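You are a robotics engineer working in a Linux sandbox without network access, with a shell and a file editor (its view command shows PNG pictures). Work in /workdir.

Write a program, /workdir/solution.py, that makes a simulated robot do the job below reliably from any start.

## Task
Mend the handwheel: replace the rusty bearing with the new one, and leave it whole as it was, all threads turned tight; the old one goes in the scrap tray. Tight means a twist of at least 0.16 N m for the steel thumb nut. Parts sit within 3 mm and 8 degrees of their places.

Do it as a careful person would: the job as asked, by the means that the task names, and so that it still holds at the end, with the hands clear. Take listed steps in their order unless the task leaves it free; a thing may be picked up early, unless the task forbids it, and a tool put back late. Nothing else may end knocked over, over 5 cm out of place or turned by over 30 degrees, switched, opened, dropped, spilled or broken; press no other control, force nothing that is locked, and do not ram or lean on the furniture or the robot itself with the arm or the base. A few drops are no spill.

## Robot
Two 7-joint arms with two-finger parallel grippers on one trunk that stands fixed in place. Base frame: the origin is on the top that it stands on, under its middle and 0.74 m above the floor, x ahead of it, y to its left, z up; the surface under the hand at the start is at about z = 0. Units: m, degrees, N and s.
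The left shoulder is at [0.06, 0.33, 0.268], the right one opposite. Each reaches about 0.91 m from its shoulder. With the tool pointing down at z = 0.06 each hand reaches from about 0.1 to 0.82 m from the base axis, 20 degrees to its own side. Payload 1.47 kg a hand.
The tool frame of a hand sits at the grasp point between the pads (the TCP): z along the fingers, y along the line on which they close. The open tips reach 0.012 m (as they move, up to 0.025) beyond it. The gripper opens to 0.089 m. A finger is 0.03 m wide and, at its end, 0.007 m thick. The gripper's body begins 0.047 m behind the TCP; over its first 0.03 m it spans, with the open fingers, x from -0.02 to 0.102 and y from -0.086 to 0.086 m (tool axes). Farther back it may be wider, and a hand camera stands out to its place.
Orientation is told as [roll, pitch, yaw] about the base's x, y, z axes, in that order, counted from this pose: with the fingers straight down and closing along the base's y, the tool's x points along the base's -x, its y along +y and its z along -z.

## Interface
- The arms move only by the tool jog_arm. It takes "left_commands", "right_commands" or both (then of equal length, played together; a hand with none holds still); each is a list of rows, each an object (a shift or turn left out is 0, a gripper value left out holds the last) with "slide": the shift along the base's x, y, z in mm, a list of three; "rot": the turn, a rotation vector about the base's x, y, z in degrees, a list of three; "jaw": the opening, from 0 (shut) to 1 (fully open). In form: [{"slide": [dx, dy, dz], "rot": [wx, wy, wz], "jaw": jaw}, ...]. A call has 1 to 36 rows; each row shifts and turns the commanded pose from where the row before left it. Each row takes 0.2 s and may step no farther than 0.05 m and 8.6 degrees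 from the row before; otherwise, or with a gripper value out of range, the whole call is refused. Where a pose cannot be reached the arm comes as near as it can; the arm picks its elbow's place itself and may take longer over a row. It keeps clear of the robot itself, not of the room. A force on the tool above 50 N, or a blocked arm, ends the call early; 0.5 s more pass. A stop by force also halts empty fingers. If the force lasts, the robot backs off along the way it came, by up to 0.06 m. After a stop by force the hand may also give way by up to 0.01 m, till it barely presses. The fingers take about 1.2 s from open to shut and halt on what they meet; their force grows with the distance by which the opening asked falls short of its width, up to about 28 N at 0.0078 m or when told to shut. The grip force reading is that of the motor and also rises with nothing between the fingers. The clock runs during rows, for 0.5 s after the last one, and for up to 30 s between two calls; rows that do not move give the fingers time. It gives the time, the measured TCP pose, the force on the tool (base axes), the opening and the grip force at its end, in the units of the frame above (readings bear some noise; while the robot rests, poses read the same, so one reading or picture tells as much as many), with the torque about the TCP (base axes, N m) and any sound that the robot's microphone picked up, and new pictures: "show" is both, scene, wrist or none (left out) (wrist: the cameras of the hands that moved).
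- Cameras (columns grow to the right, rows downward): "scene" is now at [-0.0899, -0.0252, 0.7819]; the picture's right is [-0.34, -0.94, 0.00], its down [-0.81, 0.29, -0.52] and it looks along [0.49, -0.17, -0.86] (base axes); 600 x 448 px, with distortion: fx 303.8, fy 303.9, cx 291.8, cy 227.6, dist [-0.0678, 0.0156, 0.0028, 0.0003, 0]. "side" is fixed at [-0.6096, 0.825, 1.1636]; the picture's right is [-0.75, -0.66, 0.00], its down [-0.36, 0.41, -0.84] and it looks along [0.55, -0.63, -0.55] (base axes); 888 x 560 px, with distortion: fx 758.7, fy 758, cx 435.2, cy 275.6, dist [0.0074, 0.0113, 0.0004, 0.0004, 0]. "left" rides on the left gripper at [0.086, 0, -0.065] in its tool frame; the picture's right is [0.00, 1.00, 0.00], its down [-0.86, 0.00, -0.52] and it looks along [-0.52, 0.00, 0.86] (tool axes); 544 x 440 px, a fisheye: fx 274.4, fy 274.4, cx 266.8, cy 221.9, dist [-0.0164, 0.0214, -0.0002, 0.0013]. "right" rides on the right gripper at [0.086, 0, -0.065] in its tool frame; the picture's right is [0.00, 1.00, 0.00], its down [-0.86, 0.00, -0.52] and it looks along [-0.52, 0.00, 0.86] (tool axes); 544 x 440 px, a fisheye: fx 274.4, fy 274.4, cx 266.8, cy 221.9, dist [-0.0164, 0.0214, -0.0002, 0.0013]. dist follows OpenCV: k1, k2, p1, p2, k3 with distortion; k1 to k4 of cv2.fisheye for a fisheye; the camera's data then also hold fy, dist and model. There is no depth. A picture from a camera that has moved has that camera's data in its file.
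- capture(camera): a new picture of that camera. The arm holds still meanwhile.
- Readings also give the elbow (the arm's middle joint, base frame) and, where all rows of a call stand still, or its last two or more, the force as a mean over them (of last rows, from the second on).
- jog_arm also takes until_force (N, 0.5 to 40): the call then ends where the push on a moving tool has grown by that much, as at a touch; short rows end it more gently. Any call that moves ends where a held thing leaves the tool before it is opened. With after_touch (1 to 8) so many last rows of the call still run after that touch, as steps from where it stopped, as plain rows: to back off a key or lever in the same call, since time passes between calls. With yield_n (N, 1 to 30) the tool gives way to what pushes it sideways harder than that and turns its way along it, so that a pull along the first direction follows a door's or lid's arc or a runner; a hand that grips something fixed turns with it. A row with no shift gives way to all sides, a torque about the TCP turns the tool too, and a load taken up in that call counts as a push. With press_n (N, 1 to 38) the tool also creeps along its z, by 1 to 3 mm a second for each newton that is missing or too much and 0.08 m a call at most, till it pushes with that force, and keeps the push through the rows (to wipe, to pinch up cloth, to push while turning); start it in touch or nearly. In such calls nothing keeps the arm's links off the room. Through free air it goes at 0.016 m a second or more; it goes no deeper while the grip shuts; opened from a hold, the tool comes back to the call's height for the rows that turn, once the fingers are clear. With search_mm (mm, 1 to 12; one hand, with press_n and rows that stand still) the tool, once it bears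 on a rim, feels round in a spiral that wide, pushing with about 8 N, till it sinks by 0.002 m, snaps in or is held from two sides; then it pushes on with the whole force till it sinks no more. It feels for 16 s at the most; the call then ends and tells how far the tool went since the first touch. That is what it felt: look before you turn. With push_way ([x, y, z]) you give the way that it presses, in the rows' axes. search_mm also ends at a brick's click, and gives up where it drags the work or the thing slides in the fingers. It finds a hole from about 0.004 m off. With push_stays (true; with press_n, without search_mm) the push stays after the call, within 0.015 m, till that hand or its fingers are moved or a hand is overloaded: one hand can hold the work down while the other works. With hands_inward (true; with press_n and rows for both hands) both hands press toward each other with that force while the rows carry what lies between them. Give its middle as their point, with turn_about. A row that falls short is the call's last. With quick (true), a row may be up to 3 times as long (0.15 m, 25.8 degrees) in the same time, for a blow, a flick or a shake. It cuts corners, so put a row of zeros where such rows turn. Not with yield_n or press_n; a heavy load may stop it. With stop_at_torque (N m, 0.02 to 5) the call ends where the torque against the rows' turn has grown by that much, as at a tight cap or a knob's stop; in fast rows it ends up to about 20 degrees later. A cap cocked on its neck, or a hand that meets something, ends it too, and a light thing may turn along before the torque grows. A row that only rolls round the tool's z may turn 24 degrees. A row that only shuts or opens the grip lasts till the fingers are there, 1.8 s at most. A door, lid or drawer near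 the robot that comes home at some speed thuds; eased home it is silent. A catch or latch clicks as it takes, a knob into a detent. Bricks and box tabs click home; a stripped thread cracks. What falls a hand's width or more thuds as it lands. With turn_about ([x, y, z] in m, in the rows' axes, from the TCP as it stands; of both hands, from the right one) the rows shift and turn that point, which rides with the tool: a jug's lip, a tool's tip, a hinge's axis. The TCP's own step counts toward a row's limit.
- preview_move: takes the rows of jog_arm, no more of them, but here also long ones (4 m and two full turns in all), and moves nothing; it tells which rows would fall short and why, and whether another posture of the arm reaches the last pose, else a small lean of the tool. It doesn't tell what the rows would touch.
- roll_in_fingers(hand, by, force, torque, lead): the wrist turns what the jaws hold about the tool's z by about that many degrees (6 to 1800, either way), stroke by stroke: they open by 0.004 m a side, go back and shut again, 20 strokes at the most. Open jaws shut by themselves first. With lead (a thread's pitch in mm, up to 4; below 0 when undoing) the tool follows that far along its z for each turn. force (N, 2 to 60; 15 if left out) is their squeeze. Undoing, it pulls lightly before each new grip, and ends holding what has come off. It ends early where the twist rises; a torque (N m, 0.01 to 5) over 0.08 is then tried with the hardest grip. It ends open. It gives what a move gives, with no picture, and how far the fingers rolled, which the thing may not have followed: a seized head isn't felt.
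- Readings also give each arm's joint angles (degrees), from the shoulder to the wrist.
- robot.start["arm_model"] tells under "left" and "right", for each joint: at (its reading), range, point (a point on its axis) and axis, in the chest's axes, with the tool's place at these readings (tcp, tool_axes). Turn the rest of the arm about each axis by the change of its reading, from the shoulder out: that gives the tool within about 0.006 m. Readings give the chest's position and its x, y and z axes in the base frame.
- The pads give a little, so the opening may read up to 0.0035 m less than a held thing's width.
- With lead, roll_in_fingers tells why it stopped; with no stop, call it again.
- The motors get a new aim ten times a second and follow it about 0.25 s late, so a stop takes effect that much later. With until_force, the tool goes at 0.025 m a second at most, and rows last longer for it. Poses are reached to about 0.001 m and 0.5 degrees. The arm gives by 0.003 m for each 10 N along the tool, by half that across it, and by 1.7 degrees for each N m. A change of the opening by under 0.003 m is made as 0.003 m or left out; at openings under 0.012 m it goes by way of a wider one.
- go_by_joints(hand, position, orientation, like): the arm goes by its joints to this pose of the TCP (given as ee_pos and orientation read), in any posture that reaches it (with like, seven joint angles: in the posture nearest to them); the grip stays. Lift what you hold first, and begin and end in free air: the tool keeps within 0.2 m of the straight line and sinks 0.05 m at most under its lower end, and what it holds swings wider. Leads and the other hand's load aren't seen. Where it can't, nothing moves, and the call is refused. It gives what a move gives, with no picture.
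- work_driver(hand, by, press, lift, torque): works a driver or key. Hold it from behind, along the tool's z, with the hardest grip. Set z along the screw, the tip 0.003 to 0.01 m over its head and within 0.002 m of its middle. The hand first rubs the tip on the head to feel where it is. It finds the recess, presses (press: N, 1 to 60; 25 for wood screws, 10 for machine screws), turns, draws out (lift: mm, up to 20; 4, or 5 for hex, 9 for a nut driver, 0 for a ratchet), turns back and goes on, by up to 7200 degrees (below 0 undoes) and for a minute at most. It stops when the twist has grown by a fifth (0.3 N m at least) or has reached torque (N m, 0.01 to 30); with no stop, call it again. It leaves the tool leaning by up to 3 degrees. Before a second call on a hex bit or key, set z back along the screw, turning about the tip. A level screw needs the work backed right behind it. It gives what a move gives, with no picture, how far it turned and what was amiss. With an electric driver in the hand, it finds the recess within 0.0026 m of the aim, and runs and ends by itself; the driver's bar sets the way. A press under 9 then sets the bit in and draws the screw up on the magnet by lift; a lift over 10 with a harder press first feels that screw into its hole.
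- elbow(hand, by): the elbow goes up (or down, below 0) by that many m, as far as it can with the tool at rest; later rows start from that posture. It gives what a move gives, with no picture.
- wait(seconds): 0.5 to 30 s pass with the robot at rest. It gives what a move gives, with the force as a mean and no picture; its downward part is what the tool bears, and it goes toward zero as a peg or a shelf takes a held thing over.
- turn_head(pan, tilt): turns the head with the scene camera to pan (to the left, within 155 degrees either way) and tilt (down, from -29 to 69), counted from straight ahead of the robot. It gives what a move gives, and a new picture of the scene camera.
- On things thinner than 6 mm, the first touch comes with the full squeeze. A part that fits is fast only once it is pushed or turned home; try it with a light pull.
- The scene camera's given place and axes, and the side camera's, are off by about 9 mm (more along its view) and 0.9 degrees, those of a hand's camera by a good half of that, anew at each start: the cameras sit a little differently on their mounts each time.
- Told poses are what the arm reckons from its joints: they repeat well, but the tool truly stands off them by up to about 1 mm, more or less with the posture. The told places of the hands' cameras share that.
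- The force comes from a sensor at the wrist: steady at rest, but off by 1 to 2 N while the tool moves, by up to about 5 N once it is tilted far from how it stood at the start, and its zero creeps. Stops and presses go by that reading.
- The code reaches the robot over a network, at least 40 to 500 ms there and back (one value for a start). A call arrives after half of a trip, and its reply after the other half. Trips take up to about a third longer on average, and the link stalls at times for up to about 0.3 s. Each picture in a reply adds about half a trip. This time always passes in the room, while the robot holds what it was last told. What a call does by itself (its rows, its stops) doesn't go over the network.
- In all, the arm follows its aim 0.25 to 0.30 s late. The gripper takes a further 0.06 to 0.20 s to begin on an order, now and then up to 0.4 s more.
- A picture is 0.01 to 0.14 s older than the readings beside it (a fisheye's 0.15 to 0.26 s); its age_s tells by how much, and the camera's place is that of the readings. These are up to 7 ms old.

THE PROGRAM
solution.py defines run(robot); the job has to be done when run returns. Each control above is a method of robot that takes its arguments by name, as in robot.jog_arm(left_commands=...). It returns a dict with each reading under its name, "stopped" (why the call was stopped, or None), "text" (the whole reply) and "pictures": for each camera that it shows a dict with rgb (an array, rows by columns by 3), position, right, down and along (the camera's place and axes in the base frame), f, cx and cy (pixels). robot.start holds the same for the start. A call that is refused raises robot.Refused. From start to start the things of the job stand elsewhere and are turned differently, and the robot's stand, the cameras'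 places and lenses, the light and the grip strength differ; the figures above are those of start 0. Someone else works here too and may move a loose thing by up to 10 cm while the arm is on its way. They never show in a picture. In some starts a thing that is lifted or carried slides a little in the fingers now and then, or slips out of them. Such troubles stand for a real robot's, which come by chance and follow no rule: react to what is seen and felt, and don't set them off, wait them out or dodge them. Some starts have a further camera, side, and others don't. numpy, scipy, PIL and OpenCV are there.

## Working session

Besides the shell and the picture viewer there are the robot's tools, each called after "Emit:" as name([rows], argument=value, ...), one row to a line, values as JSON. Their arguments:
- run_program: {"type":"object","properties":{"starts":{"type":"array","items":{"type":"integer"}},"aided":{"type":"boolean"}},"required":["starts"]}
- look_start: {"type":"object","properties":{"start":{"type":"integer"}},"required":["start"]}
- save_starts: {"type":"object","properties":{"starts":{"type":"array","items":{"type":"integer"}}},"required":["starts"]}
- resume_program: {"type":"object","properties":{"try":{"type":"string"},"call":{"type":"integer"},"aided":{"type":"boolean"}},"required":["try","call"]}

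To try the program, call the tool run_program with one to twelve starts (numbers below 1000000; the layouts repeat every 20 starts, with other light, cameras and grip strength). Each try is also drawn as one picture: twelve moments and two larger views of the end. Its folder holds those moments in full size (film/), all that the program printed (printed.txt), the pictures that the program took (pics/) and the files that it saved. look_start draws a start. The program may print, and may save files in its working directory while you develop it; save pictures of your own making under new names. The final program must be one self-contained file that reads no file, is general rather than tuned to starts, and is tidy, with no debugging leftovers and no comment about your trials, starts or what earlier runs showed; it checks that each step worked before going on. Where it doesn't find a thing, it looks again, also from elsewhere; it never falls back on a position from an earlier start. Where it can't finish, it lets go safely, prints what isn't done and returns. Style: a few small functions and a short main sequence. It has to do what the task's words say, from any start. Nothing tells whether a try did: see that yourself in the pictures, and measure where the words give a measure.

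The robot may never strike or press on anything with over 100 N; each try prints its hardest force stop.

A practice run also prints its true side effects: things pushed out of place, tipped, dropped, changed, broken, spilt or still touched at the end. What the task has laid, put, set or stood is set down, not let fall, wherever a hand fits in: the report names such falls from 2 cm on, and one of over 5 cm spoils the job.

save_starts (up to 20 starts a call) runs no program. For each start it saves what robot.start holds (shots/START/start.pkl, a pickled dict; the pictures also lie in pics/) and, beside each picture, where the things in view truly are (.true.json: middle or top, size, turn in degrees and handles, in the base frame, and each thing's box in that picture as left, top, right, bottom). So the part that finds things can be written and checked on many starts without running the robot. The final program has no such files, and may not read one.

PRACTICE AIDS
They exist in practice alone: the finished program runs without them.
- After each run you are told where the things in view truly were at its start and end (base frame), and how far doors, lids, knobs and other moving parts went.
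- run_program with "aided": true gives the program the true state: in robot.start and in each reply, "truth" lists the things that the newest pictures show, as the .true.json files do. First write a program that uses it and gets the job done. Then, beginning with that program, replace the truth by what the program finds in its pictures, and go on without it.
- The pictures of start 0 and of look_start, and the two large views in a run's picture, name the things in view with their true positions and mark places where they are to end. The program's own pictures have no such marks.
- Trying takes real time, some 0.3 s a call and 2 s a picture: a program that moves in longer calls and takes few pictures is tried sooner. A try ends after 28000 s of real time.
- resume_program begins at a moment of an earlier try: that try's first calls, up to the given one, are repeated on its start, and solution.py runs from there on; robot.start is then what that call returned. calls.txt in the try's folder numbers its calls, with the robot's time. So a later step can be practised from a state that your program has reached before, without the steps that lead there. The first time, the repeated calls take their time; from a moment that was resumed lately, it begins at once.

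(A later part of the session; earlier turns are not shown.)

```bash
                print('  #%d %.0fs %s%d %s%s p%s o%s F%s Mz%.2f g%.4f J%s %s' % (s.n, r['t'], name[:3], len(rows), opt, ''.join(' jaw%.3f' % (q['jaw'] * .089) for q in rows if 'jaw' in q), r['left_ee_pos'], r['left_orientation'], r['left_force'], r['left_moment'][2], r['left_finger_gap'], [round(q) for q in r['left_joint angles']], ' '.join(extra).replace('the force on the tool changed by as much as was asked', 'TOUCH').replace('; the commanded pose is now the measured one', '')[:260]))
            return r
        return call
def _wrap(cls, name, after):
    f = getattr(cls, name)
    def g(self, *a, **k):
        return after(f, self, *a, **k)
    setattr(cls, name, g)
def _locate(f, v, thing, top, turn):
    r = f(v, thing, top, turn); print(' LOCATE', thing.name, '#%d' % v.picture['n'], top, '->', r and (r[0], round(float(r[1]), 1), round(float(v.match(thing, r[0])), 2)), _ts(thing.name, v.picture['truth']))
    REC.append(dict(kind='locate', name=thing.name, picture=v.picture, mount=v.mount, top=top, turn=turn, result=r)); return r
def _check(f, h):
    g = h.grip; before = (g.point.copy(), g.lean); v = f(h)
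    print(' GRIP', g.part.name, '#%d' % v.picture['n'], 'point', before[0] * 1000, '->', (g.point * 1000).round(1), 'lean %.1f -> %.1f' % (before[1], g.lean), 'top', h.held_top(), _ts(g.part.name))
    REC.append(dict(kind='grip', name=g.part.name, picture=v.picture, mount=v.mount, place=h.place, axes=h.axes, before=before, after=(g.point.copy(), g.lean))); return v
def _plan(f, j, grip, tops, *a, **k):
    t = time.time(); r = f(j, grip, tops, *a, **k); print(' PLAN', grip.part.name, r[0], 'yaw %.0f swing %.0f' % (r[1], r[1] - outward(r[0])), '%.1fs' % (time.time() - t)); return r
def _say(f, j, *a, **k):
    print('==', f.__name__, *[getattr(x, 'name', '') for x in a]); return f(j, *a, **k)
def _look(f, h):
    v = f(h); REC.append(dict(kind='look', picture=v.picture, mount=v.mount, place=h.place, yaw=h.yaw, lean=h.lean)); return v
_wrap(View, 'locate', _locate); _wrap(Hand, 'check_grip', _check); _wrap(Job, 'plan', _plan); _wrap(Hand, 'look', _look)
for _n in ('search', 'survey', 'reach', 'lift', 'park', 'scrap', 'mount', 'unscrew', 'start_nut', 'tighten', 'recover', 'finish'): _wrap(Job, _n, _say)
_calibrate = calibrate
def calibrate(*a):
    r = _calibrate(*a); print(' CAL', r[0][:3] * 1000, np.degrees(r[0][3:6]), r[0][6], r[1], r[2], _ts('nut')); return r
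_run = run
def run(robot):
    try: _run(Spy(robot))
    finally:
        for r in REC:
            p = r['picture']
            if 'rgb' in p: p['png'] = cv2.imencode('.png', p.pop('rgb'))[1]
        pickle.dump(REC, open('rec.pkl', 'wb'))
EOF
cat > t5.py <<'EOF'
from main import *
import pickle,time
np.set_printoptions(precision=4,suppress=True,linewidth=200)
class R: 
    start=pickle.load(open('shots/3/start.pkl','rb'))
    def preview_move(s,**k): return {'text':'every row is in reach'}
out=[]
for s in (3,5,12):
    log,sc,S=pickle.load(open(f'runs/010_start{s}/log.pkl','rb')); m2=pickle.load(open(f'runs/010_start{s}/mount2.pkl','rb'))
    job=Job(R()); hand=job.hand; wheel=job.wheel
    t=time.time(); f=View(log[0][1],hand.mount).find(wheel,wheel.seat); print(s,S,f,time.time()-t); wheel.top,wheel.turn=f
    pics=[l[1] for l in log[2:9]]
    for _ in range(2):
        t=time.time(); hand.mount,job.axis,mis=calibrate([View(p,hand.mount) for p in pics],wheel,job.nut)
        print('  ',hand.mount[:3]*1000,np.degrees(hand.mount[3:6]),hand.mount[6],(job.axis-S)*1000,mis,time.time()-t)
        for part in job.things[:6]: part.top,part.mounted=job.axis+part.seat*UP,True
    views=[View(p,hand.mount) for p in pics]
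    for th in (job.tray,job.new,job.wheel):
        for v in views[:4]+[View(log[i][1],hand.mount) for i in (0,1)]:
            f=v.find(th,th.height if th is not wheel else th.seat); print('   ',th.name,f,f and round(v.match(th,f[0]),2))
    job.search(job.tray,views=views[:4]); job.search(job.new,views=views[:4])
    job.fixed=fixed_heights(views,job.axis,(job.tray,job.new))
    spots=GRID[::8,::8][disc(job.axis,0.32)[::8,::8]&(GRID[::8,::8,0]>0.1)]
    for p in job.things[:5]:
        g=Grip.planned(p); y0=job.plan(g,p.top,yaws=[0] if p is wheel else None,on_spindle=True)[1]
        t=time.time(); top,yaw=job.plan(g,spots+p.height*UP); print('   park',p.name,'from',round(y0-outward(job.axis)),top,round(yaw-outward(top)),time.time()-t); p.top=top; p.mounted=False; p.turn=yaw
    g=Grip.planned(job.rusty)
    print('   rusty',job.plan(g,job.rusty.top,on_spindle=True)[1]-outward(job.axis),'tray',job.plan(g,job.tray.top,(job.tray,))[1]-outward(job.tray.top),'new',job.plan(Grip.planned(job.new),job.new.top)[1]-outward(job.new.top))
    H=job.heights((),False); out.append(cv2.applyColorMap((np.sqrt(np.clip(H/0.3,0,1))*255).astype(np.uint8)[::-1,::-1].copy(),cv2.COLORMAP_JET))
cv2.imwrite('v/a.png',np.hstack(out))
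EOF
python t5.py
```

```text
3 [0.232 0.12  0.   ] (array([0.2309, 0.121 , 0.1128]), np.float64(1.4171428571428564)) 1.5564444065093994
   [-2.9041  1.37   -7.9058] [-0.1124  0.0924  0.0215] 0.005029818982225972 [ 0.1755 -0.1864  0.    ] 0.3155922724588436 4.054802656173706
   [-2.9412  1.3016 -8.3364] [-0.1258  0.0967  0.0134] 0.006858072009537338 [ 0.2214 -0.2169  0.    ] 0.248802124307673 4.20065450668335
    tray (array([ 0.1717, -0.1217,  0.024 ]), np.float64(-1.9165714285714295)) 0.94
    tray None None
    tray (array([ 0.1701, -0.1228,  0.024 ]), np.float64(-2.4148571428571435)) 0.93
    tray (array([ 0.1707, -0.1226,  0.024 ]), np.float64(-2.5188571428571436)) 0.89
    tray (array([ 0.172, -0.121,  0.024]), np.float64(-2.3005714285714287)) 0.93
    tray (array([ 0.1726, -0.1238,  0.024 ]), np.float64(-182.13485714285716)) 0.77
    new bearing (array([0.5025, 0.0665, 0.014 ]), np.float64(0.0)) 0.56
    new bearing (array([0.2662, 0.0208, 0.014 ]), np.float64(0.0)) 1.0
    new bearing (array([0.2663, 0.0203, 0.014 ]), np.float64(0.0)) 1.0
    new bearing (array([-0.0276, -0.3381,  0.014 ]), np.float64(0.0)) 0.51
    new bearing (array([0.2672, 0.0213, 0.014 ]), np.float64(0.0)) 0.93
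    new bearing (array([0.2681, 0.0196, 0.014 ]), np.float64(0.0)) 0.89
    wheel (array([0.2323, 0.1201, 0.1128]), np.float64(-0.3017142857142858)) 0.96
    wheel (array([0.2319, 0.12  , 0.1128]), np.float64(-0.07314285714285719)) 0.9
    wheel (array([0.2329, 0.1199, 0.1128]), np.float64(-0.19200000000000006)) 0.92
    wheel (array([0.2325, 0.1202, 0.1128]), np.float64(-0.5531428571428572)) 0.95
    wheel (array([0.233 , 0.1213, 0.1128]), np.float64(0.31999999999999984)) 0.92
    wheel (array([0.2338, 0.1192, 0.1128]), np.float64(-121.85942857142855)) 0.78
   park nut from 30 [ 0.3    -0.11    0.0175] -90 0.3366539478302002Traceback (most recent call last):
  File "/workdir/t5.py", line 25, in <module>
    g=Grip.planned(p); y0=job.plan(g,p.top,yaws=[0] if p is wheel else None,on_spindle=True)[1]
                          ~~~~~~~~^^^^^^^^^^^^^^^^^^^^^^^^^^^^^^^^^^^^^^^^^^^^^^^^^^^^^^^^^^
  File "/workdir/main.py", line 474, in plan
    raise Trouble(f"the hand finds no room for the {part.name}")
main.Trouble: the hand finds no room for the washer
```

View /workdir/v/a.png

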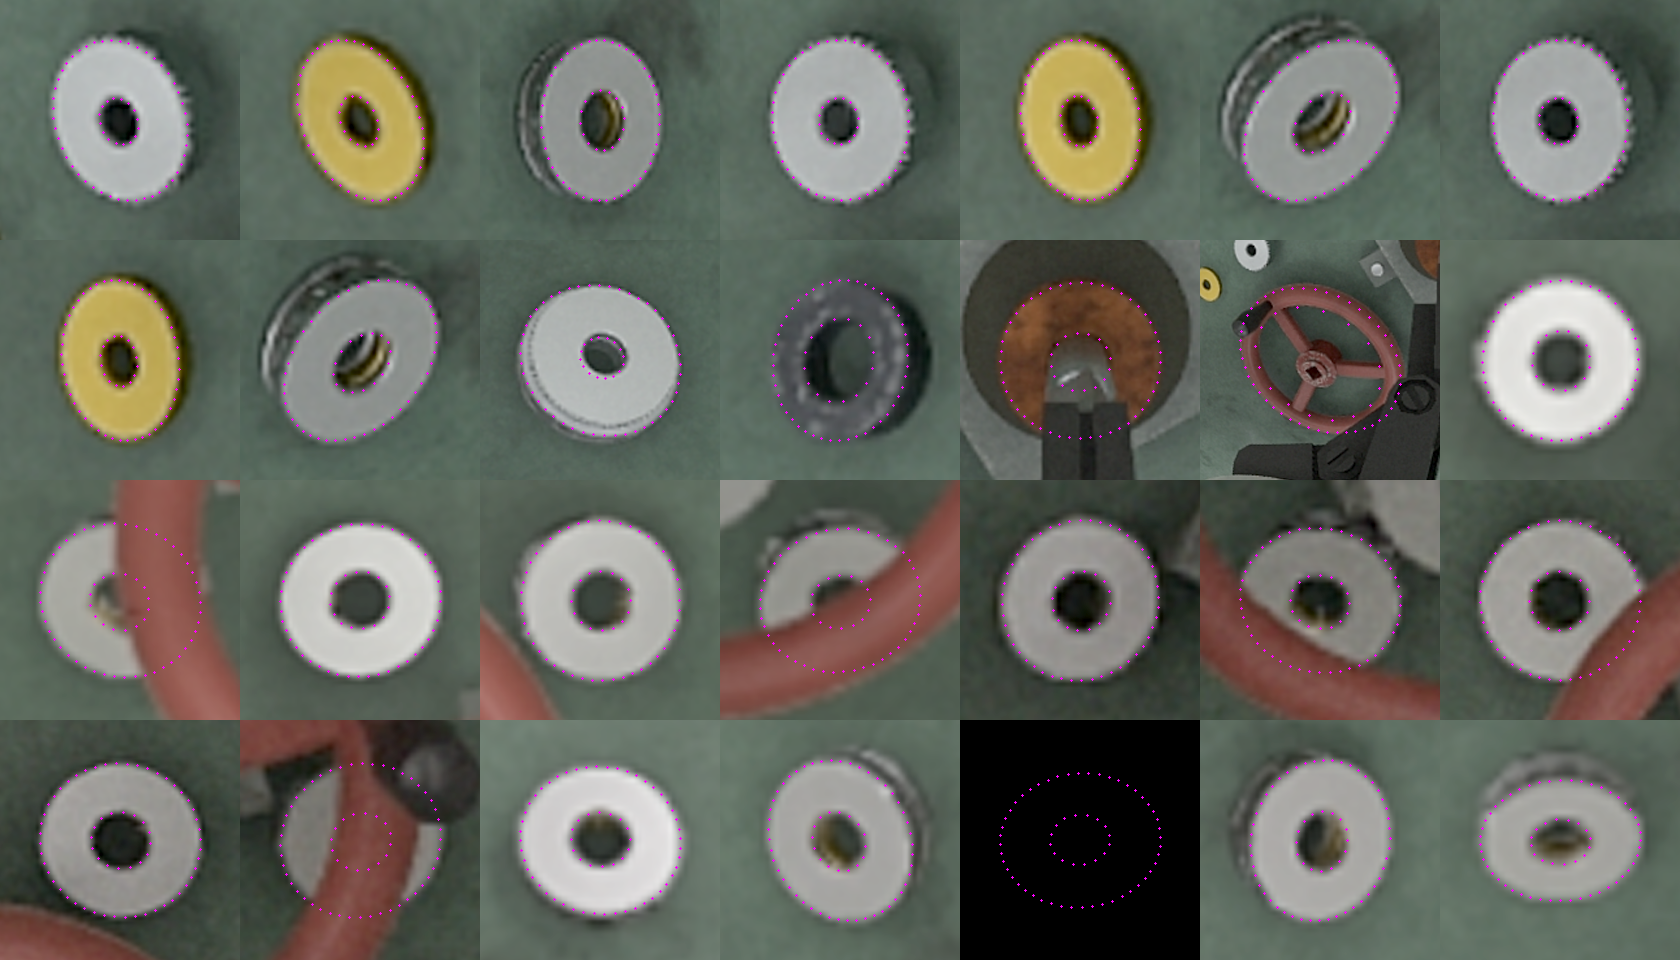

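```bash
cd /workdir && cat main.py
```

```text
"""Mend the handwheel: strip the spindle, scrap the rusty bearing and build it up again on the new one.

The left arm does the work by its wrist camera, with the right arm raised out of its way.
Lengths are in m, angles in degrees and places in the base frame.
"""
from dataclasses import dataclass

import cv2
import numpy as np
from scipy.optimize import least_squares
from scipy.spatial.transform import Rotation

UP = np.array([0.0, 0.0, 1.0])
SHOULDER = np.array([0.06, 0.33, 0.268])
TRAVEL = 0.21      # height of the hand at which a carried part clears the handwheel
OVERHEAD = 0.31    # height of the hand at which it clears everything on the bench
STUD_TOP = 0.138
LEAD = 0.00125     # of the nut's thread
STROKE = 220       # turn of the wrist for each grip on the nut
TIGHT = 0.25       # N m, safely over the 0.16 asked for
LOOKOUTS = np.array([[0.30, 0.0], [0.30, -0.12], [0.34, 0.20], [0.20, -0.14], [0.38, 0.06]])
CELL = 0.0025
GRID = np.mgrid[-0.12:0.68:CELL, -0.55:0.55:CELL, 0:1][..., 0].transpose(1, 2, 0)


class Trouble(Exception):
    """A step did not work out."""


class Slipped(Trouble):
    """A part is not in the fingers as it should be."""


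# ---------------------------------------------------------------- the things on the bench

def ring(radius, z=0.0, tube=0.0, n=48):
    """Outline of a circle: rows of point, tangent and the signed radius of a tube round it."""
    angle = np.linspace(0, 2 * np.pi, n, endpoint=False)
    c, s, zero = np.cos(angle), np.sin(angle), np.zeros(n)
    return np.c_[radius * c, radius * s, zero + z, -s, c, zero, zero + tube]


def line(start, end, tube=0.0, n=10):
    return np.c_[np.linspace(start, end, n), np.tile(np.subtract(end, start), (n, 1)), np.full(n, tube)]


def wheel_outline():
    spokes = [heading(turn)[:, 0] for turn in (0, 120, 240)]
    return np.vstack([piece for side in (1, -1) for piece in (
        ring(0.0622, tube=side * 0.0078),
        line([0.0622, 0, 0.03], [0.0622, 0, 0.044], side * 0.007),
        *(line(0.024 * way, 0.05 * way, side * 0.006, 6) for way in spokes))])


def tray_outline():
    corners = np.array([[1, 1, 0], [-1, 1, 0], [-1, -1, 0], [1, -1, 0]]) * [0.055, 0.045, 0]
    return np.vstack([line(a, b, n=20)[2:-2] for a, b in zip(corners, np.roll(corners, 1, axis=0))])


@dataclass(eq=False)
class Thing:
    name: str
    colour: tuple                # against the table: logs of red/green, blue/green and brightness
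    face: tuple                  # inner and outer radius of its top face (the wheel: of its rim)
    radius: float
    height: float                # of that face over its foot
    seat: float = 0.0            # height of that face on the spindle
    depth: float = 0.0           # how far below that face the finger tips take it
    lean: float = 0.0            # of the hand, so that the palm stays off the spindle
    keyed: bool = False          # whether it has to go back turned as it was
    outline: np.ndarray = None   # given for things that are not round
    top: np.ndarray = None       # where the middle of that face was last known to be
    turn: float = 0.0
    first_turn: float = 0.0
    mounted: bool = False

    def __post_init__(self):
        self.round = self.outline is None
        self.width = 2 * self.radius if self.round else 0.012
        self.off_middle = 0.0 if self.round else 0.035    # the wheel is held by the crank's spoke
        if self.round:
            self.outline = np.vstack([ring(self.face[1]), ring(self.face[0], n=20)])


def make_things():
    steel = (0.2, 0.15, 0.7)
    return (
        Thing("nut", steel, (0.0046, 0.0159), 0.016, 0.0175, 0.145, 0.0105),
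        Thing("washer", (0.4, -0.7, 0.65), (0.0047, 0.015), 0.015, 0.005, 0.127, 0.004),
        Thing("wheel", (0.79, 0.06, -0.25), (0.056, 0.068), 0.07, 0.0168, 0.1128, 0.012, keyed=True,
              outline=wheel_outline()),
        Thing("dial", steel, (0.0078, 0.0265), 0.029, 0.02, 0.096, 0.016, keyed=True),
        Thing("collar", (0.2, 0.2, -0.25), (0.0078, 0.015), 0.015, 0.012, 0.076, 0.0075),
        Thing("rusty bearing", (0.8, -0.33, -0.5), (0.0078, 0.021), 0.021, 0.014, 0.064, 0.0065, 30),
        Thing("new bearing", steel, (0.0078, 0.021), 0.021, 0.014, 0.064, 0.0065, 30),
        Thing("tray", (0.46, -1.0, 0.15), (0.0, 0.042), 0.068, 0.024, outline=tray_outline()))


# ---------------------------------------------------------------- seeing

def unit(v):
    return v / np.linalg.norm(v, axis=-1, keepdims=True)


def log_colour(rgb):
    r, g, b = np.moveaxis(np.log(rgb + 6), -1, 0)
    return np.stack([r - g, b - g, g], axis=-1)


def project(picture, mount, points):
    """Pixels of points in a fisheye picture; mount corrects the camera's place, axes and focal length."""
    told = np.array([picture[key] for key in ("right", "down", "along")])
    local = ((points - picture["position"]) @ told.T - mount[:3]) @ Rotation.from_rotvec(mount[3:6]).as_matrix()
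    r = np.hypot(local[..., 0], local[..., 1]) + 1e-9
    angle = np.arctan2(r, local[..., 2])
    scale = (1 + mount[6]) * angle / r * np.polyval([*picture["dist"][::-1], 1], angle ** 2)
    return local[..., :2] * scale[..., None] * [picture["f"], picture["fy"]] + [picture["cx"], picture["cy"]]


class View:
    """A picture of the wrist camera."""

    def __init__(self, picture, mount):
        self.picture, self.mount = picture, mount
        self.eye = picture["position"] + mount[:3] @ [picture[key] for key in ("right", "down", "along")]
        self.rgb = cv2.GaussianBlur(picture["rgb"].astype(np.float32), (0, 0), 0.7)
        lit = log_colour(self.rgb[self.rgb[..., 1] > 25])
        tint = lit[:, :2].max(axis=1)
        self.table = np.median(lit[tint <= np.percentile(tint, 25)], axis=0)

    def colours(self, points):
        pixels = project(self.picture, self.mount, points).astype(np.float32)
        return cv2.remap(self.rgb, pixels, None, cv2.INTER_LINEAR)

    def likeness(self, colour, points):
        """How well the points show this colour, from 0 to 1."""
        slack = [*(0.09 + 0.25 * np.abs(colour[:2])), 0.6]
        off = (log_colour(self.colours(points)) - self.table - colour) / slack
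        return np.exp(-np.square(off).sum(axis=-1) ** 2)

    def contrast(self, outline, tops, frames, pixels):
        """Mean strength of the edges along an outline, for each of several poses."""
        points = tops[:, None] + outline[:, :3] @ frames.transpose(0, 2, 1)
        rays = points - self.eye
        across = unit(np.cross(outline[:, 3:6] @ frames.transpose(0, 2, 1), rays))
        step = pixels * np.linalg.norm(rays, axis=-1, keepdims=True) / self.picture["f"]
        a, b = (self.colours(points + across * (outline[:, 6:] + side * step)) for side in (1, -1))
        return np.sqrt(np.linalg.norm(a - b, axis=-1)).mean(axis=1)

    def fit(self, thing, top, frame, spans, axes=np.eye(3), n=11):
        """Lay a thing's outline on the picture, within spans of three shifts, a pitch and a turn."""
        steps = [np.linspace(-span, span, n if span else 1) for span in spans]
        grid, best = np.stack(np.meshgrid(*steps), axis=-1).reshape(-1, 5), np.zeros(5)
        coarse = 1.5 * spans[0] / n * self.picture["f"] / np.linalg.norm(top - self.eye)
        for zoom in 0.4 ** np.arange(4):
            tries = best + zoom * grid
            frames = frame @ Rotation.from_euler("YZ", tries[:, 3:], degrees=True).as_matrix()
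            scores = self.contrast(thing.outline, top + tries[:, :3] @ axes, frames, max(1, zoom * coarse))
            best = tries[scores.argmax()]
        return top + best[:3] @ axes, best[3], best[4]

    def match(self, thing, top):
        """How well a level thing at this place explains the colours there."""
        face = np.stack([top + ring(r)[:, :3] for r in np.linspace(*thing.face, 6)[1:-1]])
        beside = top + ring(thing.radius + 0.004)[None, :, :3]
        return self.likeness(thing.colour, face).mean() - self.likeness(thing.colour, beside).mean()

    def locate(self, thing, top, turn):
        """Place and turn of a thing that lies close to the given ones, or None."""
        top, _, more = self.fit(thing, top, heading(turn), (0.008, 0.008, 0, 0, 0 if thing.round else 8), n=15)
        return (top, turn + more) if self.match(thing, top) > 0.5 else None

    def find(self, thing, z):
        """Place and turn of a thing anywhere in the picture with its face at this height, or None."""
        r = np.hypot(*np.mgrid[-32:33, -32:33]) * CELL
        face, beside = (thing.face[0] < r) & (r < thing.face[1]), abs(r - thing.radius - 0.004) < CELL
        score = cv2.filter2D(self.likeness(thing.colour, GRID + z * UP), -1, face / face.sum() - beside / beside.sum())
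        top, turn = GRID.reshape(-1, 3)[score.argmax()] + z * UP, thing.turn
        if not thing.round:
            top = self.fit(thing, top, np.eye(3), (0.006, 0.006, 0, 0, 0))[0] if thing.keyed else top
            turn = self.fit(thing, top, np.eye(3), (0, 0, 0, 0, 180), n=121)[2]
        return self.locate(thing, top, turn)


def calibrate(views, wheel, nut):
    """The camera's mount and the spindle's place, from views of the handwheel all round."""
    marks = []
    for view in views:
        rim = view.fit(wheel, wheel.top, heading(wheel.turn), (0.014, 0.014, 0.01, 0, 0))[0]
        head = view.fit(nut, rim + (nut.seat - wheel.seat) * UP, np.eye(3), (0.003, 0.003, 0, 0, 0))[0]
        for thing, top in (wheel, rim), (nut, head):
            points = ring(thing.face[1], n=8)[:, :3] if thing is wheel else np.zeros((4, 3))
            marks.append((view.picture, points + thing.seat * UP, project(view.picture, view.mount, top + points)))

    def misfit(x):
        off = [project(picture, x[:7], points + [*x[7:], 0]) - seen for picture, points, seen in marks]
        return np.r_[np.concatenate(off).ravel(), x[:7] / [0.004, 0.004, 0.004, 0.01, 0.01, 0.01, 0.01]]

    result = least_squares(misfit, np.r_[views[0].mount, wheel.top[:2]], x_scale=0.001, loss="soft_l1")
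    return result.x[:7], np.r_[result.x[7:], 0], np.median(abs(result.fun))


# ---------------------------------------------------------------- moving

def heading(yaw):
    return Rotation.from_euler("z", yaw, degrees=True).as_matrix()


def attitude(yaw, lean):
    """Axes of the tool; a lean raises its camera."""
    return Rotation.from_euler("yz", [lean, yaw], degrees=True).as_matrix() * [-1, 1, -1]


def outward(place):
    """The yaw at which the wrist is in the middle of its range, with the hand at this place."""
    return 180 + np.degrees(np.arctan2(place[..., 1] - SHOULDER[1], place[..., 0] - SHOULDER[0]))


def nearest_turn(yaw, to):
    return to + (yaw - to + 180) % 360 - 180


def tip_reach(gap):
    return np.interp(gap, [0, 0.03, 0.042, 0.058, 0.07, 0.089], [0.025, 0.0247, 0.0237, 0.0213, 0.0184, 0.012])


def rise(by):
    return {"slide": [0, 0, float(1000 * by)]}


def jaws(gap):
    return {"jaw": min(gap / 0.089, 1.0)}


def roll(by, step=22):
    n = int(np.ceil(abs(by) / step))
    return [{"rot": [0, 0, float(by / n)]}] * n


def raise_right_arm(robot):
    """Stand the right arm up over its shoulder, where its elbow is off the wall."""
    model = robot.start["arm_model"]["right"]
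    joints = list(robot.start["right_joint angles"])
    joints[1], joints[3:6] = -10, (55, 0, 70)
    place, axes = np.array(model["tcp"]), np.array(model["tool_axes"])
    for point, axis, at, joint in reversed(list(zip(model["point"], model["axis"], model["at"], joints))):
        turn = Rotation.from_rotvec(np.multiply(axis, joint - at), degrees=True)
        place, axes = turn.apply(place - point) + point, turn.apply(axes)
    angles = Rotation.from_matrix(axes.T * [-1, 1, -1]).as_euler("xyz", degrees=True)
    reply = robot.go_by_joints(hand="right", position=(place + SHOULDER[2] * UP).tolist(),
                               orientation=angles.tolist(), like=joints)
    if reply["stopped"]:
        raise Trouble(f"the right arm did not get out of the way: {reply['stopped']}")


@dataclass
class Grip:
    """How a part sits in the hand."""
    part: Thing
    point: np.ndarray    # the middle of its top face, in the tool's axes
    lean: float          # the hand's lean at which it is level
    twist: float = 0.0   # its turn less the hand's yaw

    @classmethod
    def planned(cls, part):
        from_tips = np.array([-part.off_middle, 0, part.depth]) @ attitude(0, part.lean)
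        return cls(part, tip_reach(part.width) * UP + from_tips, part.lean)

    def hand_for(self, top, yaw):
        return top - attitude(yaw, self.lean) @ self.point


class Hand:
    """The left hand: its readings, its moves and its camera."""

    def __init__(self, robot):
        self.robot, self.mount, self.grip = robot, np.zeros(7), None
        self.read(robot.start)

    def read(self, reply):
        self.joints = reply["left_joint angles"]
        self.place = np.array(reply["left_ee_pos"])
        self.tilt, self.lean, yaw = reply["left_orientation"]
        self.yaw = nearest_turn(yaw, 180 + self.joints[6] - self.joints[0] - self.joints[2])
        self.axes = Rotation.from_euler("xyz", reply["left_orientation"], degrees=True).as_matrix() * [-1, 1, -1]
        self.gap, self.torque = reply["left_finger_gap"], reply["left_moment"][2]
        if self.grip and self.gap < self.grip.part.width - 0.005:
            part, self.grip = self.grip.part, None
            raise Slipped(f"the {part.name} slipped out of the fingers")
        return reply["stopped"]

    def jog(self, rows, **options):
        """Play rows; tells whether something stopped them."""
        return any(self.read(self.robot.jog_arm(left_commands=rows[i:i + 36], **options))
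                   for i in range(0, len(rows), 36))

    def rows_to(self, place, yaw, lean, step=0.03):
        shift, start, end = place - self.place, [self.tilt, self.lean, self.yaw], [0, lean, yaw]
        n = int(max(np.linalg.norm(shift) / step, np.linalg.norm(np.subtract(end, start)) / 8)) + 1
        way = Rotation.from_euler("xyz", np.linspace(start, end, n + 1), degrees=True)
        turns = (way[1:] * way[:-1].inv()).as_rotvec(degrees=True)
        return [{"slide": (1000 * shift / n).tolist(), "rot": turn.tolist()} for turn in turns]

    def move(self, place, yaw, lean):
        """Go through free air."""
        for _ in range(2):
            stopped = self.jog(self.rows_to(place, yaw, lean) + [{}])
            if not stopped and np.linalg.norm(self.place - place) < 0.004 and abs(self.yaw - yaw) < 3:
                return
        raise Trouble(f"the hand did not get to {place.round(3)}")

    def travel(self, place, yaw, lean, z=TRAVEL):
        """Rise to a safe height, go over a place and bring the elbow up again if it has swung out."""
        if self.place[2] < z - 0.005:
            self.move(np.r_[self.place[:2], z], self.yaw, self.lean)
        self.move(np.r_[place[:2], max(z, self.place[2])], yaw, lean)
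        if abs(self.joints[2]) > 30:
< truncated lines 319-394 >
...eights.shape, 1), len(levels) - 1]).astype(int)
    return CELL * levels[cells[..., 2], cells[..., 0], cells[..., 1]]


# ---------------------------------------------------------------- the job

class Job:
    def __init__(self, robot):
        self.hand = Hand(robot)
        self.things = make_things()
        self.nut, self.washer, self.wheel, self.dial, self.collar, self.rusty, self.new, self.tray = self.things
        self.axis = self.fixed = None

    def search(self, thing, z=None, views=()):
        """Find a thing in the given views, else from one lookout after another."""
        last = LOOKOUTS[0] if thing.top is None else thing.top[:2]
        for source in [*views, *sorted(LOOKOUTS, key=lambda place: np.linalg.norm(place - last))]:
            if not isinstance(source, View):
                self.hand.travel(source, outward(source) - 90, 25, OVERHEAD)
                source = self.hand.look()
            found = source.find(thing, z or thing.height)
            if found:
                thing.top, thing.turn = found
                return
        raise Trouble(f"the {thing.name} is nowhere to be seen")

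    def survey(self):
        """Find the handwheel, calibrate the camera on it and map the bench."""
        hand, wheel, pictures = self.hand, self.wheel, []
        hand.jog([jaws(0.089)])
        self.search(wheel, wheel.seat)
        for z, swing in (OVERHEAD, -120), (OVERHEAD, -40), (OVERHEAD, 40), (OVERHEAD, 120), (0.2, 110), (0.2, 0), (0.2, -110):
            hand.move(np.r_[wheel.top[:2], z], outward(wheel.top) + swing, 0)
            pictures.append(hand.look().picture)
        for _ in range(2):
            hand.mount, self.axis, misfit = calibrate([View(p, hand.mount) for p in pictures], wheel, self.nut)
            for part in self.things[:6]:
                part.top, part.mounted = self.axis + part.seat * UP, True
        views = [View(picture, hand.mount) for picture in pictures]
        found = views[-2].locate(wheel, wheel.top, wheel.turn)
        if misfit > 1.5 or not found:
            raise Trouble("the views of the handwheel do not agree")
        wheel.turn = wheel.first_turn = found[1]
        self.search(self.tray, views=views[:4])
        self.search(self.new, views=views[:4])
        self.fixed = fixed_heights(views, self.axis, (self.tray, self.new))

    def heights(self, but, on_spindle):
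        """Heights of what is in the way of the hand."""
        discs = [] if on_spindle else [(self.axis, 0.032, 0.05), (self.axis, 0.009, STUD_TOP)]
        for thing in self.things:
            if thing not in but and not (on_spindle and thing.mounted and thing.round):
                discs.append((thing.top, thing.radius, thing.top[2] + (0.008 if thing is self.wheel else 0)))
                if thing is self.wheel:
                    discs.append((thing.top + heading(thing.turn) @ [0.0622, 0, 0], 0.01, thing.top[2] + 0.052))
        return np.max([self.fixed] + [z * disc(middle, radius) for middle, radius, z in discs], axis=0)

    def plan(self, grip, tops, but=(), yaws=None, on_spindle=False):
        """Of these places for a part's top, the one and the yaw with most room that the arm reaches easily."""
        part, tops = grip.part, np.reshape(tops, (-1, 3))
        if yaws is None:
            options = [(top, outward(top) + swing) for top in tops for swing in range(-105, 106, 15)]
        else:
            options = [(top, nearest_turn(yaw, outward(top))) for top in tops for yaw in yaws]
        tops, yaws = (np.array(column) for column in zip(*options))
        axes = np.array([attitude(yaw, grip.lean) for yaw in yaws])
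        places = tops - axes @ grip.point
        points = places[:, None] + hand_points(part.width + 0.014) @ axes.transpose(0, 2, 1)
        if len(options) > 20:
            foot = np.vstack([ring(part.radius * share, -part.height, n=20)[:, :3] for share in (0.3, 0.65, 1)])
            points = np.hstack([points, tops[:, None] + foot])
        free = room(self.heights((part, *but), on_spindle), points).min(axis=1)
        wrists = places - 0.247 * axes[..., 2] - SHOULDER
        near, far = np.linalg.norm(wrists, axis=1), np.linalg.norm(wrists + (TRAVEL - places[:, 2:]) * UP, axis=1)
        swings = np.radians(yaws - outward(places))
        strain = (0.1 * np.maximum(0.33 - near, 0) + np.maximum(0.25 - near, 0) + np.maximum(far - 0.66, 0)
                  + 0.001 * abs(swings) + 0.0004 * grip.lean * np.maximum(np.cos(swings), 0)
                  + 0.04 * np.linalg.norm(tops - self.axis, axis=1))
        for i in np.argsort(strain - np.minimum(free, 0.03))[:12]:
            if free[i] > 0 and self.hand.can_reach(places[i], yaws[i], grip.lean):
                return tops[i], yaws[i]
        raise Trouble(f"the hand finds no room for the {part.name}")

    def clear_of_stud(self, part):
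        return self.axis + (STUD_TOP + 0.012 + part.height) * UP

    def hover(self, grip, thing):
        """Come over a loose thing and see it from close by, following it if it has been moved."""
        hand = self.hand
        for _ in range(6):
            lies_in = (self.tray,) if np.linalg.norm(thing.top - self.tray.top) < 0.04 else ()
            keyed = [thing.turn] if thing is self.wheel else None
            yaw = self.plan(grip, thing.top, lies_in, keyed)[1]
            hand.travel(grip.hand_for(thing.top, yaw), yaw, grip.lean)
            for lift in TRAVEL - hand.place[2], 0.04:
                if lift == 0.04:
                    hand.move(grip.hand_for(thing.top, yaw) + lift * UP, yaw, grip.lean)
                view = hand.look()
                found = view.locate(thing, thing.top, thing.turn)
                if not found:
                    self.search(thing, views=[view])
                    break
                thing.top, thing.turn = found
                yaw = nearest_turn(thing.turn, yaw) if keyed else yaw
            else:
                return yaw
        raise Trouble(f"the {thing.name} is not where it seems to be")

    def reach(self, part, yaw=None):
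        """Bring the open fingers round a part."""
        hand, grip = self.hand, Grip.planned(part)
        hand.jog([jaws(part.width + 0.016)])
        if part.mounted:
            keyed = [yaw] if yaw is not None else [part.turn] if part is self.wheel else None
            yaw = self.plan(grip, part.top, yaws=keyed, on_spindle=True)[1]
            hand.travel(grip.hand_for(part.top, yaw), yaw, grip.lean)
            hand.move(grip.hand_for(self.clear_of_stud(part) + part.depth * UP, yaw), yaw, grip.lean)
        else:
            yaw = self.hover(grip, part)
        place = grip.hand_for(part.top, yaw)
        if not part.mounted:
            hand.move(place + (part.depth + 0.012) * UP, yaw, grip.lean)
        hand.feel(place + 0.006 * UP, 5, 0.005) or hand.feel(place, 4)
        if hand.place[2] > place[2] + 0.003:
            hand.move(np.r_[hand.place[:2], TRAVEL], yaw, grip.lean)
            raise Slipped(f"the fingers did not get round the {part.name}")

    def lift(self, part):
        """Lift the held part, feeling its way if it is on the spindle."""
        hand = self.hand
        if part.mounted:
            clear = self.clear_of_stud(part)
            if all(hand.feel(hand.place + clear - hand.held_top(), 12, 0.005) for _ in range(5)):
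                raise Trouble(f"the {part.name} sticks on the spindle")
            part.mounted = False
        hand.move(np.r_[hand.place[:2], TRAVEL], hand.yaw, hand.lean)

    def pick(self, part):
        self.reach(part)
        self.hand.hold(part)
        self.lift(part)

    def lower_onto(self, top, yaw):
        """Lower the held part till it rests; tells whether it did so with its top at this place."""
        hand = self.hand
        hand.move(hand.grip.hand_for(top + 0.03 * UP, yaw), yaw, hand.grip.lean)
        touched = hand.feel(hand.grip.hand_for(top - 0.005 * UP, yaw), 3, 0.002)
        return touched and hand.held_top()[2] < top[2] + 0.005

    def park(self, part):
        """Set the held part down on a free bit of the table."""
        hand = self.hand
        spots = GRID[::8, ::8][disc(self.axis, 0.32)[::8, ::8] & (GRID[::8, ::8, 0] > 0.1)] + part.height * UP
        for _ in range(3):
            top, yaw = self.plan(hand.grip, spots)
            hand.travel(hand.grip.hand_for(top, yaw), yaw, hand.grip.lean)
            hand.check_grip()
            if self.lower_onto(top, yaw):
                hand.let_go()
                part.top[2] = part.height
                return
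            self.fixed[disc(top, part.radius + 0.02)] += 0.03
        raise Trouble(f"the {part.name} finds no rest on the table")

    def scrap(self, part):
        """Set the held part down in the tray."""
        hand, tray = self.hand, self.tray
        for _ in range(3):
            yaw = self.hover(hand.grip, tray)
            hand.check_grip()
            if self.lower_onto(np.r_[tray.top[:2], 0.004 + part.height], yaw):
                return hand.let_go()
        raise Trouble(f"the {part.name} does not go into the tray")

    def thread_over(self, part, top, yaw, force):
        """Slide the held part down the spindle till its top is at this place."""
        hand = self.hand
        hand.travel(hand.grip.hand_for(top, yaw), yaw, hand.grip.lean)
        for _ in range(3):
            hand.check_grip()
            hand.move(hand.grip.hand_for(self.clear_of_stud(part), yaw), yaw, hand.grip.lean)
            hand.check_grip()
            hand.move(hand.grip.hand_for(self.clear_of_stud(part) - 0.006 * UP, yaw), yaw, hand.grip.lean)
            part.mounted = True
            for _ in range(4):
                hand.feel(hand.place + top - 0.005 * UP - hand.held_top(), force)
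                if hand.held_top()[2] < top[2] + 0.004:
                    return
                hand.jog([{}] * 3, press_n=8, search_mm=4, push_way=[0, 0, -1])
            self.lift(part)
        raise Trouble(f"the {part.name} does not go onto the spindle")

    def mount(self, part):
        """Put the held part on its seat."""
        hand, top = self.hand, self.axis + part.seat * UP
        keyed = [part.first_turn - hand.grip.twist] if part.keyed else None
        self.thread_over(part, top, self.plan(hand.grip, top, yaws=keyed, on_spindle=True)[1], 7)
        hand.let_go()
        part.top = top

    def nut_is_threaded(self):
        """Try the held nut with a light pull."""
        hand, before = self.hand, self.hand.place[2]
        hand.jog([rise(0.003), {}])
        if hand.place[2] > before + 0.001:
            return False
        hand.jog([rise(-0.003)])
        return True

    def unscrew(self, nut):
        hand, lead = self.hand, LEAD * STROKE / 360
        self.reach(nut, outward(self.axis) - STROKE / 2)
        for _ in range(20):
            nut.top = hand.place + hand.axes @ Grip.planned(nut).point
            hand.hold(nut)
            hand.jog([rise(lead)] + roll(STROKE))
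            if not self.nut_is_threaded():
                return self.lift(nut)
            hand.grip = None
            hand.jog([jaws(nut.width + 0.012)] + roll(-STROKE))
        raise Trouble("the nut does not come off")

    def start_nut(self, nut):
        """Put the held nut on the stud and turn it till its thread has caught."""
        hand, lead = self.hand, LEAD * STROKE / 360
        for _ in range(4):
            self.thread_over(nut, self.axis + (STUD_TOP - 0.003 + nut.height) * UP, outward(self.axis) + STROKE / 2, 3)
            hand.jog([rise(-0.0015)] + roll(-STROKE, 15) + [rise(0.0015 - lead)], stop_at_torque=0.1)
            if self.nut_is_threaded():
                return
            self.lift(nut)
        raise Trouble("the nut's thread does not catch")

    def tighten(self, nut):
        """Run the nut down, then turn it on in small steps till the wrist feels it tight."""
        hand, middle, seated = self.hand, outward(self.axis), False
        hand.grip = None
        for _ in range(20):
            hand.jog([jaws(nut.width + 0.012)] + roll(middle + (60 if seated else STROKE / 2) - hand.yaw) + [{}])
            slack = hand.torque
            hand.jog([jaws(0)])
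            if not seated:
                seated = hand.jog([rise(-LEAD * STROKE / 360)] + roll(-STROKE, 15), stop_at_torque=0.08)
                continue
            for _ in range(25):
                hand.jog(roll(-4) + [{}])
                if hand.torque - slack > TIGHT:
                    return hand.jog([jaws(nut.width + 0.012)])
            seated = False
        raise Trouble("the nut does not get tight")

    def carry(self, part, deliver, take=None):
        """Take a part and deliver it; if it gets away, find it and take it again."""
        for _ in range(5):
            try:
                (take if take and part.mounted else self.pick)(part)
                return deliver(part)
            except Slipped as trouble:
                print(trouble)
                self.hand.jog([jaws(part.width + 0.016)])
                self.recover(part)
        raise Trouble(f"the {part.name} keeps getting away")

    def recover(self, part):
        """Find a part that has got away: it is on the spindle or on the table."""
        hand, seat = self.hand, self.axis + part.seat * UP
        part.top = hand.place
        hand.travel(self.axis, outward(self.axis) - 90, 0)
        found = hand.look().locate(part, seat, part.first_turn)
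        part.mounted = bool(found)
        if found:
            part.top, part.turn = seat, found[1]
        else:
            self.search(part)

    def finish(self):
        """Leave whatever is held in a safe place and take the hand away."""
        hand = self.hand
        if hand.grip and not hand.grip.part.mounted:
            self.park(hand.grip.part)
        hand.grip = None
        hand.jog([jaws(hand.gap + 0.012)])
        hand.move(np.r_[hand.place[:2], OVERHEAD], hand.yaw, hand.lean)


def run(robot):
    job = Job(robot)
    stack = [job.washer, job.wheel, job.dial, job.collar]
    steps = [("raise the right arm", raise_right_arm, robot), ("survey the bench", job.survey),
             ("take off the nut", job.carry, job.nut, job.park, job.unscrew),
             *((f"take off the {part.name}", job.carry, part, job.park) for part in stack),
             ("scrap the rusty bearing", job.carry, job.rusty, job.scrap),
             *((f"put on the {part.name}", job.carry, part, job.mount) for part in [job.new, *stack[::-1]]),
             ("start the nut", job.carry, job.nut, job.start_nut), ("tighten the nut", job.tighten, job.nut)]
    try:
        while steps:
            _, action, *arguments = steps[0]
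            action(*arguments)
            steps.pop(0)
    except (Trouble, robot.Refused) as trouble:
        print(f"Stopped: {trouble}. Not done: {', '.join(step[0] for step in steps)}.")
    try:
        job.finish()
    except (Trouble, robot.Refused) as trouble:
        print(f"The hand could not be taken clear: {trouble}.")
```

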